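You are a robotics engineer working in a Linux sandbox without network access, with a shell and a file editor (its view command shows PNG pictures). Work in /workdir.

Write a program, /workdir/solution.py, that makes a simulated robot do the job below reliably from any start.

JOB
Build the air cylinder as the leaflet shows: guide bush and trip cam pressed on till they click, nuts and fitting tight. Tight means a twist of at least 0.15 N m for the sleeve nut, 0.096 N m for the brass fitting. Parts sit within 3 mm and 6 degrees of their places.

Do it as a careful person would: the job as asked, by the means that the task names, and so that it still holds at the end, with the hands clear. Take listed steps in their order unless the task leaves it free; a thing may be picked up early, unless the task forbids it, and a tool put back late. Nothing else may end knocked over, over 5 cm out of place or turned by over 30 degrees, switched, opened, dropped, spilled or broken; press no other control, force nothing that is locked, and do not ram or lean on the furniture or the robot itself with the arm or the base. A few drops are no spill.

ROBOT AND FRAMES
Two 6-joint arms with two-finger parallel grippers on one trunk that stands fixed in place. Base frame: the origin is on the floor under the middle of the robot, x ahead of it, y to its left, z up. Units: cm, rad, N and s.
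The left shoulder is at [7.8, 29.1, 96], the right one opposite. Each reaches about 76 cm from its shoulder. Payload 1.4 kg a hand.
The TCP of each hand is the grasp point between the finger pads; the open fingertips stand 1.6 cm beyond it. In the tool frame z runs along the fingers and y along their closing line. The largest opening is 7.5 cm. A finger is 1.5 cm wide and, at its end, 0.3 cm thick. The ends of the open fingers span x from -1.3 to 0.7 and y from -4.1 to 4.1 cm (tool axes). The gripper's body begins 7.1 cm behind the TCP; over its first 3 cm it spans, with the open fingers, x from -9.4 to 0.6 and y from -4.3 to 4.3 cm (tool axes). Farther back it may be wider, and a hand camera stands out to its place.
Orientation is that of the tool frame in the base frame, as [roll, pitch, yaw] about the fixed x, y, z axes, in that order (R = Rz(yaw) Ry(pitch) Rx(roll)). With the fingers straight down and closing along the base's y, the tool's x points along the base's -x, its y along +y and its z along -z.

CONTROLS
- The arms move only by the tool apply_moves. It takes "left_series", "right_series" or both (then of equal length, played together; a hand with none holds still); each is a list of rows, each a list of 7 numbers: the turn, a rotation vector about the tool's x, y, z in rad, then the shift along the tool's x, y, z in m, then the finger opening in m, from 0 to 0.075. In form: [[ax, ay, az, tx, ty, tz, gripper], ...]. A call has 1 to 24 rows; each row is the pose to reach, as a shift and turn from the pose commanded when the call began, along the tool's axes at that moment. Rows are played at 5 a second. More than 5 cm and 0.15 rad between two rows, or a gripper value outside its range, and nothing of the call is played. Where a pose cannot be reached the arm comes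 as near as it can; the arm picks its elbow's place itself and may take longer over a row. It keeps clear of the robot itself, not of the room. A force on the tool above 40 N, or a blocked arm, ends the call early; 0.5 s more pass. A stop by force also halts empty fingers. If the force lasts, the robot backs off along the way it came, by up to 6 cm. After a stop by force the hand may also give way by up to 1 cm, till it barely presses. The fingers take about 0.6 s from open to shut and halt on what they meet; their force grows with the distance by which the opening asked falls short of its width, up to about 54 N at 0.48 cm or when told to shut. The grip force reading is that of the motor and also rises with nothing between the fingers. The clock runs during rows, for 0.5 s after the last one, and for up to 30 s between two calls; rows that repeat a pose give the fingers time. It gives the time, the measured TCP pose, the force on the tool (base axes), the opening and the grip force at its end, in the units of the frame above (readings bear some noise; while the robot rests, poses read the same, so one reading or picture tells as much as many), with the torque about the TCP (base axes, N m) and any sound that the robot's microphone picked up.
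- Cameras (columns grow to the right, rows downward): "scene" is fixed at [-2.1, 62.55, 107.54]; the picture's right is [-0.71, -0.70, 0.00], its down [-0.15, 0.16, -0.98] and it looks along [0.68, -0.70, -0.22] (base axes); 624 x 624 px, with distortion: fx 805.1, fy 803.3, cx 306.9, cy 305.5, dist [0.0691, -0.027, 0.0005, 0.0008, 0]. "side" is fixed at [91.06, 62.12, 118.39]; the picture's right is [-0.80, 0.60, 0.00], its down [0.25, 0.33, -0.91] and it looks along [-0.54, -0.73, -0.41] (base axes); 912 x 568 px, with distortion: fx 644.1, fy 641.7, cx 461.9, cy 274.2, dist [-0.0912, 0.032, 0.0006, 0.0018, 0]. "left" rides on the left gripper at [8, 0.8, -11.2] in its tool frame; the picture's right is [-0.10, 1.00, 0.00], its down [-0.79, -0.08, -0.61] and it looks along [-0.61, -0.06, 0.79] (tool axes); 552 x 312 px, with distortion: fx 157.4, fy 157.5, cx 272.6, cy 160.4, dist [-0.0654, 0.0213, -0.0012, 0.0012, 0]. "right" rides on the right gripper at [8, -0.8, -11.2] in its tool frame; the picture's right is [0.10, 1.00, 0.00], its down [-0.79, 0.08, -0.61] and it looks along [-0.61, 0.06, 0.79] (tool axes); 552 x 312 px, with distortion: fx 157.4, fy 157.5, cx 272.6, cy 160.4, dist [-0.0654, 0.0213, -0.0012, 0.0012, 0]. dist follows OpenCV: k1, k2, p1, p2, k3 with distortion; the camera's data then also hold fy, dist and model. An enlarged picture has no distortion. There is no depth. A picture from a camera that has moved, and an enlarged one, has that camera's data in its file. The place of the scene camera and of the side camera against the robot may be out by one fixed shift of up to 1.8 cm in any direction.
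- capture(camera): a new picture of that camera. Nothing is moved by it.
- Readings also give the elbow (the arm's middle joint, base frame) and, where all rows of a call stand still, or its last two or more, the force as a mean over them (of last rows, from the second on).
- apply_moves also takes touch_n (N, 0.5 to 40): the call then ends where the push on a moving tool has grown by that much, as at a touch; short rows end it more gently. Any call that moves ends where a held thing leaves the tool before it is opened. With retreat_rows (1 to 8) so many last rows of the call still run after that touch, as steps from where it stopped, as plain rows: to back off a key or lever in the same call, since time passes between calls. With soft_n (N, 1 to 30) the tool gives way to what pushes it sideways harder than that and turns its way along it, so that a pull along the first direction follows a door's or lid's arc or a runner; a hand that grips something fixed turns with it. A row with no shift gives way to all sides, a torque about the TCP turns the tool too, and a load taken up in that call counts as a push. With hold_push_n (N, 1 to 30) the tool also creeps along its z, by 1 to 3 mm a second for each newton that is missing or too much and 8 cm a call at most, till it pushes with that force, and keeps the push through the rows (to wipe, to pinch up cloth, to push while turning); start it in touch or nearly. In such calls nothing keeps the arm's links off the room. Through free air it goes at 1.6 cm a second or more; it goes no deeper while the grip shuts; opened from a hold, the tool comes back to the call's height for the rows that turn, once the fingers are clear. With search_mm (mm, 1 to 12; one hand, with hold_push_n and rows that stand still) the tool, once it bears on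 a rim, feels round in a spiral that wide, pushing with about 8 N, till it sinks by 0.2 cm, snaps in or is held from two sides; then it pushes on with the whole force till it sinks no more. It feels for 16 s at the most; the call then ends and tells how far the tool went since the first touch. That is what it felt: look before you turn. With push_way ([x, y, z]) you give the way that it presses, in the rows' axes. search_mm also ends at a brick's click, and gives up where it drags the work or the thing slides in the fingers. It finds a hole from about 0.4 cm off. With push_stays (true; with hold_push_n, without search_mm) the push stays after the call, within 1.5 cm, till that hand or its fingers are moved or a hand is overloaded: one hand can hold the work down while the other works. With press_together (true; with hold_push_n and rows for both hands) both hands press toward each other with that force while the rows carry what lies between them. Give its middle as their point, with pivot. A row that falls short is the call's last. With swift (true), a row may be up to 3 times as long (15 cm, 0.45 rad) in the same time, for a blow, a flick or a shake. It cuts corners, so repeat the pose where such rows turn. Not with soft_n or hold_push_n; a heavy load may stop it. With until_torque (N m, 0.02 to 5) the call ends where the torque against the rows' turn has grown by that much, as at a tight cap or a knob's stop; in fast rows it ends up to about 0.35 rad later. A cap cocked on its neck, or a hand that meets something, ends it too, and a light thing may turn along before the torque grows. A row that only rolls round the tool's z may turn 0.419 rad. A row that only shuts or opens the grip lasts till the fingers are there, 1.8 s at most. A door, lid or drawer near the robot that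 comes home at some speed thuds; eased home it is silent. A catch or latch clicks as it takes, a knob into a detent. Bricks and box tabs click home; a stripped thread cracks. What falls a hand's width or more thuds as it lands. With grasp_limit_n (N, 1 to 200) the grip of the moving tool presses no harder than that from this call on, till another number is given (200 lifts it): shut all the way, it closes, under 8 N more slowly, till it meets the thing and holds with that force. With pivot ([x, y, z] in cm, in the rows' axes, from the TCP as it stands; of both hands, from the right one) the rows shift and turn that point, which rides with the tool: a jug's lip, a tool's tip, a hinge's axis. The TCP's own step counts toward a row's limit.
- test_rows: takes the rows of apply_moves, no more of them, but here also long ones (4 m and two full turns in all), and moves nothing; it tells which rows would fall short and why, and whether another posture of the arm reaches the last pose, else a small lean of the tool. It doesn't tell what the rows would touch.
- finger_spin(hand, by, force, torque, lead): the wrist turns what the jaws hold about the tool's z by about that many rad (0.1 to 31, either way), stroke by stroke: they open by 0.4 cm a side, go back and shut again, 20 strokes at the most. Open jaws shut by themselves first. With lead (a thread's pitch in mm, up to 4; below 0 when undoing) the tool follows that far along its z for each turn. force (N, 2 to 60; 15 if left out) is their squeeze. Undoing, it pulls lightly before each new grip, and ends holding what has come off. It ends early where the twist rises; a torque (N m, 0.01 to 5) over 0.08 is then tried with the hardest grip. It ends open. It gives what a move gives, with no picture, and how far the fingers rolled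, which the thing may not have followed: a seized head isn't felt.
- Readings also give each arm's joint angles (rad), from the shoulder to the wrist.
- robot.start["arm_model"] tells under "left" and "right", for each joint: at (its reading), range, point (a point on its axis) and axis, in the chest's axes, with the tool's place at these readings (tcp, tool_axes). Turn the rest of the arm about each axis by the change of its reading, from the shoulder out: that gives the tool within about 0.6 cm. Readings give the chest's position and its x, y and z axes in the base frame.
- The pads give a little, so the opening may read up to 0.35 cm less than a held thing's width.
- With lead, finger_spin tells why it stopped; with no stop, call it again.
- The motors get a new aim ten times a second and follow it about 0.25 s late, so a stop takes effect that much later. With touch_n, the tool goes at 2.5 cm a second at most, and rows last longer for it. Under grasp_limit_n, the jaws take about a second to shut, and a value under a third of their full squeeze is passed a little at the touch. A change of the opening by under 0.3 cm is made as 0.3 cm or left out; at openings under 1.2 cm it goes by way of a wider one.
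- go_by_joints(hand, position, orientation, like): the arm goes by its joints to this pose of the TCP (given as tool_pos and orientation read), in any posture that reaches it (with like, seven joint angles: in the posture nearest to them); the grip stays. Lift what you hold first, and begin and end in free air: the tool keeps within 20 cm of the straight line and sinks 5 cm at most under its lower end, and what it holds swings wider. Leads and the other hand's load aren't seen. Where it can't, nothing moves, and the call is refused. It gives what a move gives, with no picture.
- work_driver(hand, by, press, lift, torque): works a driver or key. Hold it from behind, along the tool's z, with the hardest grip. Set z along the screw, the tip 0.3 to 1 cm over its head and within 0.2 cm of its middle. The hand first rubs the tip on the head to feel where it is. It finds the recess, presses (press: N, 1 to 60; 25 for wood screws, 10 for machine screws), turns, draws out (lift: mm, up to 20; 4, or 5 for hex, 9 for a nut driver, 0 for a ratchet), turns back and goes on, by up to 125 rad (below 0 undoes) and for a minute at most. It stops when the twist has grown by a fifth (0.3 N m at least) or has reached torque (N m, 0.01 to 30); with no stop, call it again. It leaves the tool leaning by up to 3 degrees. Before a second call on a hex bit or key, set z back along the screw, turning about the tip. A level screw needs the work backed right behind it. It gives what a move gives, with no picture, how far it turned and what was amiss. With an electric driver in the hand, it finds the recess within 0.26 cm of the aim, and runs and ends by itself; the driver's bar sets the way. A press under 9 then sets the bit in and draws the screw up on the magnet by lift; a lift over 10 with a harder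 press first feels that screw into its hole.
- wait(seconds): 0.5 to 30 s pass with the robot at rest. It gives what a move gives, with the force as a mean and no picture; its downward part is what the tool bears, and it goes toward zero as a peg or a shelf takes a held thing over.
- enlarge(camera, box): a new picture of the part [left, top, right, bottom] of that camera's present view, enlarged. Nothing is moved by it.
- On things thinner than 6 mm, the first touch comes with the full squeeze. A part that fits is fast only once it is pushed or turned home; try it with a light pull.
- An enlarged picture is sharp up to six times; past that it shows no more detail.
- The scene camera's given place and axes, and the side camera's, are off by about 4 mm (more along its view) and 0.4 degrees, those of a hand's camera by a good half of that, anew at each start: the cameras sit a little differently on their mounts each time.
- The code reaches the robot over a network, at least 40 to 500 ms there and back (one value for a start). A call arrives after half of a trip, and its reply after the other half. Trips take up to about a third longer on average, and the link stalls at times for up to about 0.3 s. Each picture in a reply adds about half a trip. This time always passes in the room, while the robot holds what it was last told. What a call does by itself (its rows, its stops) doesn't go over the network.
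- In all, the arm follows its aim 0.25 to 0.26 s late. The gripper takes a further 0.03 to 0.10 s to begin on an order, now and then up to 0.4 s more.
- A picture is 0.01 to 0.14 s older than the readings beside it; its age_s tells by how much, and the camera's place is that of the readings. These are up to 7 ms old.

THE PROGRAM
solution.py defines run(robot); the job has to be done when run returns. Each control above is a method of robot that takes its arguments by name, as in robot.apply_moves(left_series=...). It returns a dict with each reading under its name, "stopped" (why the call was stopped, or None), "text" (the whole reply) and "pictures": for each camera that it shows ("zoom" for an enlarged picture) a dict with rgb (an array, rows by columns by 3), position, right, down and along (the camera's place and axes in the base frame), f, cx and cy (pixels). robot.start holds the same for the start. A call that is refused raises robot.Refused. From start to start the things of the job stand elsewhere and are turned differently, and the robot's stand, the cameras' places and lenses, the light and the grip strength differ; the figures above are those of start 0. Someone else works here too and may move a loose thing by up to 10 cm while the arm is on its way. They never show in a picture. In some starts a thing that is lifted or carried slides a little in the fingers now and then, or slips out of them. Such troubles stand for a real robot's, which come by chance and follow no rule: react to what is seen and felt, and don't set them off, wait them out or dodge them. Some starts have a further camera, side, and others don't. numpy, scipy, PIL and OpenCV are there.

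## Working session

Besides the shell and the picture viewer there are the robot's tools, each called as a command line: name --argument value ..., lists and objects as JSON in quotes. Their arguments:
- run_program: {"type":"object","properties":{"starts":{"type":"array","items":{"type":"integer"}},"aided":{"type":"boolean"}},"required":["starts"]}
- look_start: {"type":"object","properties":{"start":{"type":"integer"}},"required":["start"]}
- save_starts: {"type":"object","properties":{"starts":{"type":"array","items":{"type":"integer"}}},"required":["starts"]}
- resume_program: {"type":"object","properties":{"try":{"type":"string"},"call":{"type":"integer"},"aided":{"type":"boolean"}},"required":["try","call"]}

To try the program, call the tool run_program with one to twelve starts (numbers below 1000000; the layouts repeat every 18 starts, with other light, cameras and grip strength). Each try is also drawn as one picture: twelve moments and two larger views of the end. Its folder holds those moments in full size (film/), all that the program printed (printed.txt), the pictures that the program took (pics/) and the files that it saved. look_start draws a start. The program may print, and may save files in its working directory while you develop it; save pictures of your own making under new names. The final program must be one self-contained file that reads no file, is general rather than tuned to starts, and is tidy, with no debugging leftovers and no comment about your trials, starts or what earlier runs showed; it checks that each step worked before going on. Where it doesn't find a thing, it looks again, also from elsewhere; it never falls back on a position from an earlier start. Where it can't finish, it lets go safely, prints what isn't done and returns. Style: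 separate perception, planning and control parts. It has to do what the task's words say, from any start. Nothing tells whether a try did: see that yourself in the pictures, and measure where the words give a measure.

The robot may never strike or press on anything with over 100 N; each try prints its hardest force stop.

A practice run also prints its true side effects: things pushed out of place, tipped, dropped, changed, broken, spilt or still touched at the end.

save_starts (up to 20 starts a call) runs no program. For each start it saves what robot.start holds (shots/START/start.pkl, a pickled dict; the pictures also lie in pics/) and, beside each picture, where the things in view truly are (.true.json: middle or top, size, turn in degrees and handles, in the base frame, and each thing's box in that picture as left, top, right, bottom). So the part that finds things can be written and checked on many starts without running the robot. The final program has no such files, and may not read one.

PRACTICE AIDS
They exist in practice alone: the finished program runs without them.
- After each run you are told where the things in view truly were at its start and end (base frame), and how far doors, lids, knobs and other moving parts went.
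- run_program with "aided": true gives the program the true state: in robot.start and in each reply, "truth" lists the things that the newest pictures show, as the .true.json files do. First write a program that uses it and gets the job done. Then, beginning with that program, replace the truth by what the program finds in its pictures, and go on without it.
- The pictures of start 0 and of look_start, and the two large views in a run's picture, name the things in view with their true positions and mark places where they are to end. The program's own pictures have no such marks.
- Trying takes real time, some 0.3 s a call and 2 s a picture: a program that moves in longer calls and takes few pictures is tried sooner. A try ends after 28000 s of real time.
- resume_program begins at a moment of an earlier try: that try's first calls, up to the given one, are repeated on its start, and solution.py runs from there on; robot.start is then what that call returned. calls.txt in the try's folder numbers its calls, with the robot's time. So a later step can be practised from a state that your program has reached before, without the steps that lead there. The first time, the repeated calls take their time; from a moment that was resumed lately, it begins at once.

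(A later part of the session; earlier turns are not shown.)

View /tmp/m.png

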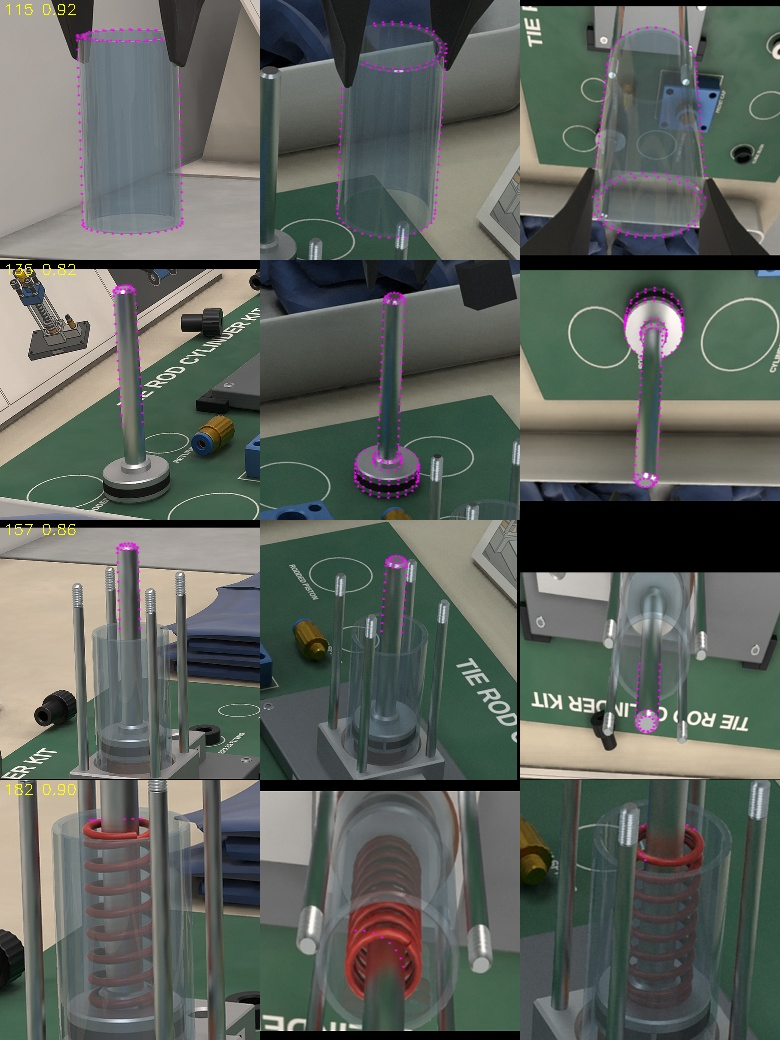

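```bash
cd /workdir && wc -l src/*.py && cat build.sh && cat src/00_head.py src/10_geometry.py src/20_kit.py
```

```text
    17 src/00_head.py
   234 src/10_geometry.py
    65 src/20_kit.py
    76 src/25_parts.py
    40 src/27_hand.py
    26 src/28_job.py
   262 src/30_vision.py
    73 src/35_fitting.py
   196 src/37_finding.py
    23 src/38_room.py
    30 src/39_scene.py
   156 src/50_kinematics.py
   134 src/55_paths.py
    41 src/58_viewpoints.py
   208 src/60_grasps.py
    50 src/62_turning.py
   143 src/70_arm.py
   128 src/75_eyes.py
    74 src/80_survey.py
    89 src/85_handling.py
    43 src/90_job.py
  2108 total
#!/bin/bash
cd /workdir && cat src/*.py dev/note.py dev/$1.py > solution.py && python -m pyflakes solution.py 2>/dev/null | head; python -c "import ast;ast.parse(open('/workdir/solution.py').read())"
"""Builds the tie-rod air cylinder of the leaflet.

Lengths are in cm and angles in rad. Unless a name says otherwise, poses are 4 x 4 matrices in
the kit frame: its origin is on the mat under the cylinder's axis, z points up, and the air
port lies toward -y.
"""
import copy
import functools
import itertools

import cv2
import numpy as np
from scipy.ndimage import gaussian_filter1d
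from scipy.sparse.csgraph import dijkstra
from scipy.spatial import ConvexHull
from scipy.spatial.transform import Rotation


# =============================================================================================
# Geometry
# =============================================================================================

X_AXIS, Y_AXIS, Z_AXIS = np.eye(3)


def norm(v):
    return float(np.sqrt(np.dot(v, v)))


def unit(v):
    v = np.asarray(v, float)
    return v / (np.linalg.norm(v, axis=-1, keepdims=True) + 1e-12)


def cross_matrix(v):
    return np.array([[0, -v[2], v[1]], [v[2], 0, -v[0]], [-v[1], v[0], 0]])


def cross(a, b):
    return cross_matrix(a) @ b


def rotation(vector):
    """Rotation matrix of a rotation vector."""
    return cv2.Rodrigues(np.asarray(vector, float))[0]


def rotation_vector(matrix):
    return Rotation.from_matrix(matrix).as_rotvec()


def angle_between(a, b):
    return float(np.arctan2(norm(cross(a, b)), np.dot(a, b)))


def swing(a, b):
    """The least rotation that takes direction a to direction b."""
    axis = cross(a, b)
    if norm(axis) < 1e-9:
        axis = cross(a, X_AXIS if abs(a[0]) < 0.9 else Y_AXIS)
    return rotation(unit(axis) * angle_between(a, b))


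def heading(azimuth):
    return np.array([np.cos(azimuth), np.sin(azimuth), 0.0])


def frame(position=(0, 0, 0), axes=None):
    pose = np.eye(4)
    pose[:3, 3] = position
    if axes is not None:
        pose[:3, :3] = axes
    return pose


def inverse(pose):
    return frame(-pose[:3, :3].T @ pose[:3, 3], pose[:3, :3].T)


def transform(pose, points):
    return np.asarray(points, float) @ pose[:3, :3].T + pose[:3, 3]


def shifted(pose, shift):
    return frame(pose[:3, 3] + shift, pose[:3, :3])


def turned(pose, matrix, about):
    return frame(about + matrix @ (pose[:3, 3] - about), matrix @ pose[:3, :3])


def moved(pose, motion):
    """A pose after a shift (motion[:3]) and a turn about its own origin (motion[3:])."""
    return frame(pose[:3, 3] + motion[:3], rotation(motion[3:]) @ pose[:3, :3])


def difference(pose, origin):
    """The motion that takes origin to pose."""
    return np.r_[pose[:3, 3] - origin[:3, 3], rotation_vector(pose[:3, :3] @ origin[:3, :3].T)]


def line_of_poses(start, goal, step, turn_step):
    """Poses from start (left out) to goal, at most step and turn_step apart."""
    motion = difference(goal, start)
    count = max(1, int(np.ceil(max(norm(motion[:3]) / step, norm(motion[3:]) / turn_step))))
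    return [moved(start, motion * i / count) for i in range(1, count + 1)]


def circle_points(radius, count):
    angles = (np.arange(count) + 0.5) * 2 * np.pi / count
    return radius * np.stack([np.cos(angles), np.sin(angles), np.zeros(count)], 1)


def cloud(points):
    """Points as columns of four numbers, for fast tests against planes."""
    return np.c_[points, np.ones(len(points))].T.astype(np.float32)


def placed(pose, clouds):
    return [(pose.astype(np.float32) @ centres, radius) for centres, radius in clouds]


class Hull:
    """A convex solid."""

    def __init__(self, corners):
        hull = ConvexHull(corners)
        self.corners = hull.points[hull.vertices]
        self.triangles = hull.points[hull.simplices]
        planes = hull.equations[np.unique(hull.equations.round(4) + 0.0, axis=0, return_index=True)[1]]
        self.normals, self.offsets = planes[:, :3], planes[:, 3]
        self.centre = (self.corners.min(0) + self.corners.max(0)) / 2
        self.radius = float(np.linalg.norm(self.corners - self.centre, axis=1).max())

    def distance(self, points):
        """Signed distance of points: exact over the faces, a little short round the edges."""
        return (points @ self.normals.T + self.offsets).max(-1)

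    def hides(self, points, eye, slack):
        """Which points the solid, shrunk by slack, hides from the eye."""
        at_eye = self.normals @ eye + self.offsets + slack
        nearness = -(self.normals / np.where(np.abs(at_eye) < 1e-9, 1e-9, at_eye)[:, None]) @ (points - eye).T
        return nearness[at_eye > 0].min(0, initial=np.inf) > nearness[at_eye <= 0].max(0, initial=1.0)


class Shape:
    """A rigid body made of convex solids, with the edges that a camera sees on it."""

    def __init__(self):
        self.hulls, self.rims, self.walls, self.lines = [], [], [], []
        self.balls = np.zeros((0, 4))

    def add_hull(self, corners):
        hull = Hull(np.array(corners, float))
        self.hulls.append(hull)
        self.balls = np.vstack([self.balls, [*hull.centre, hull.radius]])
        return self

    def add_box(self, xs, ys, zs, edges=True, bevel=0.0):
        """A box; bevel cuts its top edges."""
        def square(z, inset):
            (x0, x1), (y0, y1) = (xs[0] + inset, xs[1] - inset), (ys[0] + inset, ys[1] - inset)
            return [(x0, y0, z), (x1, y0, z), (x1, y1, z), (x0, y1, z)]
        levels = [square(zs[0], 0), square(zs[1] - bevel, 0)] + ([square(zs[1], bevel)] if bevel else [])
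        self.add_hull(sum(levels, []))
        if edges:
            self.lines += [(level[i], level[i - 1]) for level in levels for i in range(4)]
            self.lines += list(zip(levels[0], levels[1]))
        return self

    def add_round(self, profile, at=(0, 0), edges=True, sides=16):
        """A convex solid of revolution about z, from (radius, height) pairs going upward."""
        self.add_hull(np.vstack([circle_points(r, sides) + [*at, z] for r, z in profile]))
        if edges:
            self.add_rims(profile, at)
            self.walls += [(*at, *low, *high) for low, high in zip(profile, profile[1:])
                           if high[1] - low[1] > 0.25]
        return self

    def add_limb(self, start, end, radius):
        """A rod with blunt ends."""
        ball = radius * unit([way for way in itertools.product((-1, 0, 1), repeat=3) if np.count_nonzero(way) % 2])
        return self.add_hull(np.vstack([start + 1.1 * ball, end + 1.1 * ball]))

    def add_rims(self, rims, at=(0, 0)):
        self.rims += [(*at, r, z) for r, z in rims]
        return self

    def edge_points(self, eye, spacing):
        """Points and tangents along the edges and along the outline seen from the eye."""
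        points, tangents = [np.zeros((0, 3))], [np.zeros((0, 3))]
        for x, y, r, z in self.rims:
            ring = circle_points(1.0, max(12, int(2 * np.pi * r / spacing)))
            points.append(ring * r + [x, y, z])
            tangents.append(ring[:, [1, 0, 2]] * [-1, 1, 0])
        lines = list(self.lines)
        for x, y, r0, z0, r1, z1 in self.walls:
            way = eye - [x, y, z0]
            cosine = (r0 + (r1 - r0) / (z1 - z0) * way[2]) / (np.hypot(way[0], way[1]) + 1e-9)
            if abs(cosine) < 1:
                for side in (-1, 1):
                    out = heading(np.arctan2(way[1], way[0]) + side * np.arccos(cosine))
                    lines.append((out * r0 + [x, y, z0], out * r1 + [x, y, z1]))
        for a, b in lines:
            a, way = np.asarray(a, float), np.subtract(b, a, dtype=float)
            count = max(2, int(norm(way) / spacing))
            points.append(a + way * ((np.arange(count) + 0.5) / count)[:, None])
            tangents.append(np.tile(unit(way), (count, 1)))
        return np.vstack(points), np.vstack(tangents)

    def skin(self, spacing):
        """Points spread over the surface, with those that stand out farthest among them."""
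        points = []
        for a, b, c in np.vstack([hull.triangles for hull in self.hulls]):
            count = int(2 * max(norm(b - a), norm(c - a)) / spacing) + 1
            u, v = np.triu_indices(count + 1)
            points.append(a + np.outer(u, b - a) / count + np.outer(count - v, c - a) / count)
        points = np.vstack(points)
        points = points[np.argsort(-np.linalg.norm(points - points.mean(0), axis=1))]
        return points[np.unique(np.floor(points / spacing + 0.31), axis=0, return_index=True)[1]]

    def distance(self, points):
        return np.min([hull.distance(points) for hull in self.hulls], 0)

    def hulls_between(self, eye, centre, radius):
        """The solids that may stand between the eye and a ball."""
        ways, line = self.balls[:, :3] - eye, centre - eye
        gaps = ways - np.clip(ways @ line / (line @ line + 1e-9), 0, 1)[:, None] * line
        return [self.hulls[i] for i in np.flatnonzero((gaps * gaps).sum(1) < (self.balls[:, 3] + radius) ** 2)]


def hidden_by(bodies, points, eye, slack=0.012):
    """Which points any of the bodies, given as (shape, pose) and shrunk by slack, hides from the eye."""
    hidden = np.zeros(len(points), bool)
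    if not len(points):
        return hidden
    low, high = points.min(0), points.max(0)
    centre, radius = (low + high) / 2, norm(high - low) / 2 + abs(slack)
    for shape, pose in bodies:
        axes, origin = pose[:3, :3], pose[:3, 3]
        own_eye = (eye - origin) @ axes
        hulls = shape.hulls_between(own_eye, (centre - origin) @ axes, radius)
        if hulls:
            own = (points - origin) @ axes
            rays = unit(own - own_eye)
            for hull in hulls:
                way = hull.centre - own_eye
                near = np.flatnonzero((way @ way - (rays @ way) ** 2 < (hull.radius + abs(slack)) ** 2) & ~hidden)
                if len(near):
                    hidden[near] = hull.hides(own[near], own_eye, slack)
    return hidden

# =============================================================================================
# The kit: dimensions of the mat, the fixture and the parts
# =============================================================================================

MAT_X, MAT_Y, TABLE_Z, TABLE_FRONT = (-20.0, 13.0), (-28.0, 28.0), -0.8, -23.8
WASHER_PEGS = [(-12.5, y) for y in (7.8, 2.6, -2.6, -7.8)]
BUSH_HOLDER, FITTING_HOLDER = (-13.5, 22.5), (1.5, -15.0)
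PRINTED_CIRCLES = ([(7, 22.5, 2.145), (5, 15, 1.475), (-2.5, 22.5, 2.47), (*BUSH_HOLDER, 1.42),
                    (-14, 15, 1.872), (*FITTING_HOLDER, 1.365), (1.5, -22, 1.475)]
                   + [(x, y, 1.365) for x in (-6.5, -13.5) for y in (-15, -22)]
                   + [(x, y, 1.075) for x, y in WASHER_PEGS])
PRINTED_SQUARE, PRINT_Z, PRINT_WIDTH = (-5.0, 15.0, 3.172), 0.02, 0.11
TIE_RODS = [(x, y) for x in (2.2, -2.2) for y in (2.2, -2.2)]
PLATE, TIE_ROD_TOP, BLOCK_TOP, RECESS_FLOOR = (4.7, 9.1, 1.42), 14.7, 3.8, 3.2
PORT, PORT_TOP = (0.0, -6.4), 3.14


def printed_pattern():
    pattern = Shape()
    pattern.rims = [(x, y, r, PRINT_Z) for x, y, r in PRINTED_CIRCLES]
    x, y, half = PRINTED_SQUARE
    corners = [(x + a * half, y + b * half, PRINT_Z) for a, b in ((-1, -1), (1, -1), (1, 1), (-1, 1))]
    pattern.lines = [(corners[i], corners[i - 1]) for i in range(4)]
    return pattern


def fixture_shape():
    """The base with its tie rods, and the pegs and holders that stand on the mat."""
    shape = Shape().add_box((-4.7, 4.7), (-9.1, 9.1), (0, 1.42), edges=False)
    shape.add_box((-2.9, 2.9), (-2.9, 2.9), (1.42, BLOCK_TOP), bevel=0.1).add_rims([(2.39, BLOCK_TOP)])
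    shape.add_box((-1.4, 1.4), (-7.8, -2.9), (1.42, PORT_TOP)).add_rims([(0.56, PORT_TOP)], PORT)
    for at in TIE_RODS:
        shape.add_round([(0.29, BLOCK_TOP), (0.29, TIE_ROD_TOP - 0.14), (0.17, TIE_ROD_TOP)], at, sides=10)
    for x, y in itertools.product((-1, 1), repeat=2):
        shape.add_box(sorted((3.4 * x, 5.7 * x)), sorted((7.9 * y, 10.1 * y)), (0, 1.0), edges=False)
    for at in WASHER_PEGS:
        shape.add_round([(0.56, 0), (0.56, 0.9)], at, sides=10)
        shape.add_round([(0.29, 0.9), (0.29, 1.55)], at, edges=False, sides=6)
    shape.add_round([(1.15, 0), (1.15, 1.0)], BUSH_HOLDER)
    shape.add_round([(1.05, 0), (1.05, 0.75)], FITTING_HOLDER)
    return shape


def tray_shape():
    """The tray with its heap of cloths; the origin is at the middle of the wall that faces the mat."""
    tray = Shape().add_box((-22.6, 22.6), (0, 30), (TABLE_Z, 5.2), edges=False)
    tray.add_hull([(x, y, 5.2) for x in (-22, 22) for y in (2.5, 29)] + [(x, y, 15) for x in (-18, 18) for y in (10, 25)])
    tray.lines = [((-20, y, 5.2), (20, y, 5.2)) for y in (0, 30)] + [((x, 3, 5.2), (x, 27, 5.2)) for x in (-22.6, 22.6)]
    return tray


def leaflet_shape():
    """The leaflet on its stand; the origin is at the middle of its lower edge."""
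    corners = [(0, -21, -0.5), (0, 21, -0.5), (14.5, 21, 25.7), (14.5, -21, 25.7)]
    leaflet = Shape().add_hull(corners + [(x, y, TABLE_Z) for x in (0, 17) for y in (-21, 21)])
    leaflet.lines = [(corners[i], corners[i - 1]) for i in range(4)]
    return leaflet


PATTERN, FIXTURE, TRAY, LEAFLET = printed_pattern(), fixture_shape(), tray_shape(), leaflet_shape()
MAT = Shape().add_box(MAT_X, MAT_Y, (TABLE_Z, 0))
TABLE = Shape().add_box((TABLE_FRONT, 45), (-65, 68), (-4, TABLE_Z), edges=False)
SHIRTS = Shape().add_box((-22, 15), (-61, -30), (TABLE_Z, 3.6), edges=False)
TRUNK = Shape().add_box((-7, 16.3), (-43, 43), (79.4, 85.7)).add_box((-6, 5), (-5, 5), (85.7, 170), edges=False)
```

```bash
cd /workdir && cat src/25_parts.py src/27_hand.py src/28_job.py src/39_scene.py
```

```text
GREY = np.array([0.38, 0.19, 0.42])


class Kind:
    """One sort of part, as it sits in the cylinder: z points up and the origin is at half its height.

    tint holds the ranges of its colour, as tint_of gives it. solids are profiles of (radius, height
    over the foot), and rims are further circles to be seen on it. band (low, high, width) is where
    it is gripped, with a force of squeeze. rests are the tilts from upright at which it lies still
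    on a flat top. A reversible part fits either way up.
    """

    SPINS = np.radians(np.arange(0, 360, 15))

    def __init__(self, name, tint, solids, rims, band, rests, squeeze, reversible=False, plate=None, slender=False, clarity=0.55,
                 leans=np.arange(-180, 180, 10)):
        self.name, self.tint, self.rests = name, np.array(tint, np.float32), rests
        self.squeeze, self.reversible, self.round, self.clarity = squeeze, reversible, plate is None, clarity
        self.grey = bool(((self.tint[:, 0] < GREY) & (GREY < self.tint[:, 1] + 0.1)).all())
        self.height = solids[-1][-1][1]
        half = self.height / 2
        self.band, self.width = (band[0] - half, band[1] - half), band[2]
        self.leans = np.radians(leans)
        self.spins = self.SPINS if self.round else self.SPINS[::6]
        self.shape = Shape().add_rims([(r, z - half) for r, z in rims])
        for profile in solids:
            self.shape.add_round([(r, z - half) for r, z in profile])
        if plate:
            self.shape.add_box((-self.width / 2, self.width / 2), (-self.width / 2, self.width / 2),
                               (-half, plate - half), bevel=0.1)
            for at in TIE_RODS:
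                self.shape.add_rims([(0.41, plate - half), (0.35, -half)], at)
        self.corners = np.vstack([hull.corners for hull in self.shape.hulls])
        self.radius = float(np.linalg.norm(self.corners, axis=1).max())
        self.clouds = [(cloud(self.shape.skin(0.35)), 0.0)]
        self.heart, self.bulk = np.zeros(3), self.shape
        if slender:
            self.heart, self.bulk = Z_AXIS * (0.6 - half), Shape()
            for profile in solids[:2]:
                self.bulk.add_round([(r, z - 0.6) for r, z in profile])
        probes = np.random.default_rng(0).uniform(-1, 1, (6000, 3)) * (np.abs(self.corners).max(0) + 1.2)
        depth = self.bulk.distance(probes)
        self.core = probes[depth < -0.1][:60] + self.heart
        self.shell = probes[(depth > 0.5) & (depth < 1.1)][:60] + self.heart

    def standing(self, x, y, foot):
        return frame((x, y, foot + self.height / 2))


UPRIGHT, FLAT, INVERTED = 0.0, np.pi / 2, np.pi
ANY, BRASS = (-9, 9), ((0.15, 0.75), (-9, -0.3), (-9, 9))
RING = Kind("buffer ring", ((0.74, 1.4), (-1.6, -0.3), ANY), [[(1.5, 0), (1.6, 0.1), (1.6, 0.9), (1.5, 1.0)]],
            [(0.75, 1.0), (0.75, 0)], (0.1, 0.9, 3.2), (UPRIGHT,), 5, reversible=True,
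            leans=np.arange(-90, 90, 2.5))
BARREL = Kind("barrel", ((0.08, 0.33), (0.11, 0.28), (-0.45, 0.45)), [[(2.2, 0), (2.2, 8.4)]],
              [(1.97, 8.4), (1.97, 0)], (0.1, 8.3, 4.4), (UPRIGHT, FLAT), 15, reversible=True, clarity=0.41)
PISTON = Kind("piston", ((0.08, 0.44), (0.11, 0.26), ANY),
              [[(1.85, 0), (1.85, 0.3), (1.85, 0.9), (1.85, 1.2)], [(0.825, 1.2), (0.825, 1.7)],
               [(0.58, 1.7), (0.58, 12.22), (0.4, 12.4)]], [], (4.0, 12.2, 1.16), (UPRIGHT, FLAT + 0.115), 30,
              slender=True)
SPRING = Kind("spring", ((0.6, 9), (-0.15, 0.3), ANY), [[(1.2, 0), (1.2, 5.9)]], [], (0.1, 5.8, 2.4),
              (UPRIGHT, FLAT), 10, reversible=True, clarity=0.48)
CAP = Kind("front cap", ((-0.5, 0.1), (0.45, 1.0), ANY), [[(1.3, 2.0), (1.3, 3.2)]], [(0.93, 3.2), (0.83, 0)],
           (0, 1.9, 5.8), (UPRIGHT, FLAT), 25, plate=2.0)
BUSH = Kind("guide bush", BRASS, [[(0.78, 0), (0.78, 1.0)], [(1.15, 1.0), (1.15, 1.9)]], [(0.65, 1.9), (0.65, 0)],
            (1.0, 1.9, 2.3), (UPRIGHT, FLAT, INVERTED), 20)
WASHER = Kind("washer", ((0.3, 0.45), (0.12, 0.24), (0.4, 9)), [[(0.8, 0), (0.8, 0.4)]], [(0.36, 0.4), (0.36, 0)],
              (0, 0.4, 1.6), (UPRIGHT,), 15, reversible=True)
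NUT = Kind("sleeve nut", ((0.13, 0.46), (0.05, 0.28), (-9, -0.3)), [[(0.7, 0), (0.7, 1.8)], [(1.1, 1.8), (1.1, 3.0)]],
           [(0.43, 0), (0.33, 3.0)], (1.8, 3.0, 2.2), (UPRIGHT, FLAT, INVERTED), 20)
CAM = Kind("trip cam", ((0.44, 0.66), (-9, -0.55), (-0.3, 9)), [[(1.2, 0), (1.2, 1.6), (0.7, 2.4)]], [(0.75, 0)],
           (0, 1.6, 2.4), (UPRIGHT, FLAT), 20)
FITTING = Kind("brass fitting", BRASS, [[(0.45, 0), (0.45, 0.7)], [(0.9, 0.7), (0.9, 2.3)], [(0.75, 2.3), (0.75, 3.0)],
                                        [(0.7, 3.0), (0.7, 3.3)]], [], (0.7, 2.3, 1.8), (UPRIGHT, FLAT, INVERTED), 20)


# The hand in its tool frame. A finger's section is (z, back x, front x, inner y, outer y), with y
# counted outward from the pad.
FINGER_SECTIONS = [(1.6, -0.6, 0.49, 0.0, 0.29), (0.0, -2.03, 0.5, 0.01, 0.57), (-1.12, -3.04, 0.5, 0.09, 0.77),
                   (-2.3, -4.09, 0.5, 0.15, 1.26), (-3.7, -5.9, 0.55, 0.22, 2.0), (-4.9, -9.3, 0.6, 0.28, 2.65),
                   (-6.7, -9.3, 0.6, 0.3, 2.7)]
FINGERTIP, FULL_OPENING = 1.6, 7.5


def finger_shape(side):
    """A finger, with the edges that make its outline for the hand's own camera."""
    finger = Shape()
    levels = [[(back, side * inner, z), (front, side * outer, z), (front, side * inner, z), (back, side * outer, z)]
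              for z, back, front, inner, outer in FINGER_SECTIONS]
    for low, high in zip(levels, levels[1:]):
        finger.add_hull(low + high)
    finger.lines = [(low[i], high[i]) for low, high in zip(levels[:3], levels[1:]) for i in (0, 1)]
    finger.lines += [(levels[0][2], levels[0][0]), (levels[0][2], levels[0][1])]
    return finger


def palm_shape():
    palm = Shape().add_box((-9.4, 0.6), (-4.3, 4.3), (-8.4, -6.2), edges=False)
    palm.add_box((-9.3, -7.0), (-1.5, 1.5), (-10.8, -8.4), edges=False)
    return palm.add_round([(2.9, -19.2), (2.9, -8.4)], (-4.4, 0), edges=False, sides=10)


def camera_arm_shape(offset):
    """The hand's camera on its stalk, offset along the closing line."""
    stalk = Shape().add_box((-1.5, 7.5), sorted((-0.5 * offset, 1.7 * offset)), (-12.9, -11.7), edges=False)
    return stalk.add_hull([(x, offset + y, z) for y in (-1.3, 1.3)
                           for x, z in ((8.1, -13.8), (10.3, -12.2), (9.1, -10.4), (7.0, -11.9))])


FINGERS, PALM = {side: finger_shape(side) for side in (-1, 1)}, palm_shape()


def finger_bodies(pose, opening):
    return [(finger, pose @ frame((0, side * opening / 2, 0))) for side, finger in FINGERS.items()]


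class Place:
    """Where a part belongs in the cylinder.

    foot is the height of its lower end there, and mouth that at which it meets what guides it. It may
    be let go up to drop above its place. fastening is None, "click" or the twist (N m) to screw it to.
    """

    def __init__(self, kind, at, foot, mouth, drop=0.0, fastening=None):
        self.kind, self.pose, self.depth = kind, kind.standing(*at, foot), mouth - foot
        self.drop, self.fastening = drop, fastening


AXIS = (0.0, 0.0)
CAP_TOP, PISTON_TOP = 13.2, 16.6
PLACES = [Place(RING, AXIS, RECESS_FLOOR, BLOCK_TOP, drop=3.6),
          Place(BARREL, AXIS, RECESS_FLOOR, BLOCK_TOP, drop=2.9),
          Place(PISTON, AXIS, 4.2, 11.6),
          Place(SPRING, AXIS, 5.6, PISTON_TOP, drop=3.6),
          Place(CAP, AXIS, 11.2, PISTON_TOP, drop=0.3),
          Place(BUSH, AXIS, 13.4, PISTON_TOP, fastening="click"),
          *[Place(WASHER, at, CAP_TOP, TIE_ROD_TOP, drop=0.6) for at in TIE_RODS],
          *[Place(NUT, at, CAP_TOP + 0.4, TIE_ROD_TOP, fastening=0.15) for at in TIE_RODS],
          Place(CAM, AXIS, 15.5, PISTON_TOP, fastening="click"),
          Place(FITTING, PORT, PORT_TOP - 0.7, PORT_TOP, fastening=0.096)]


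class Part:
    """One part of the kit. Its pose is None while it is held or its whereabouts are unknown."""

    def __init__(self, kind, pose=None):
        self.kind, self.pose, self.seated, self.merit = kind, pose, False, 0.0


class Scene:
    """What is known of the things round the robot."""

    def __init__(self):
        self.room = [(FIXTURE, np.eye(4)), (SHIRTS, np.eye(4))]
        pegs = iter(WASHER_PEGS)
        self.parts = [Part(WASHER, WASHER.standing(*next(pegs), 0.9)) if place.kind is WASHER else Part(place.kind)
                      for place in PLACES]

    def loose(self, kind):
        return [part for part in self.parts if part.kind is kind and not part.seated]

    def bodies(self, without=None):
        return self.room + [(part.kind.shape, part.pose) for part in self.parts
                            if part.pose is not None and part is not without]

    def landmarks_and_occluders(self):
        landmarks = [(part.kind.shape, part.pose) for part in self.parts
                     if part.seated and part.kind in (CAP, BARREL, PISTON)]
        known = [FIXTURE, *(shape for shape, _ in landmarks)]
        return dict(landmarks=landmarks, occluders=[body for body in self.bodies() if body[0] not in known])
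```

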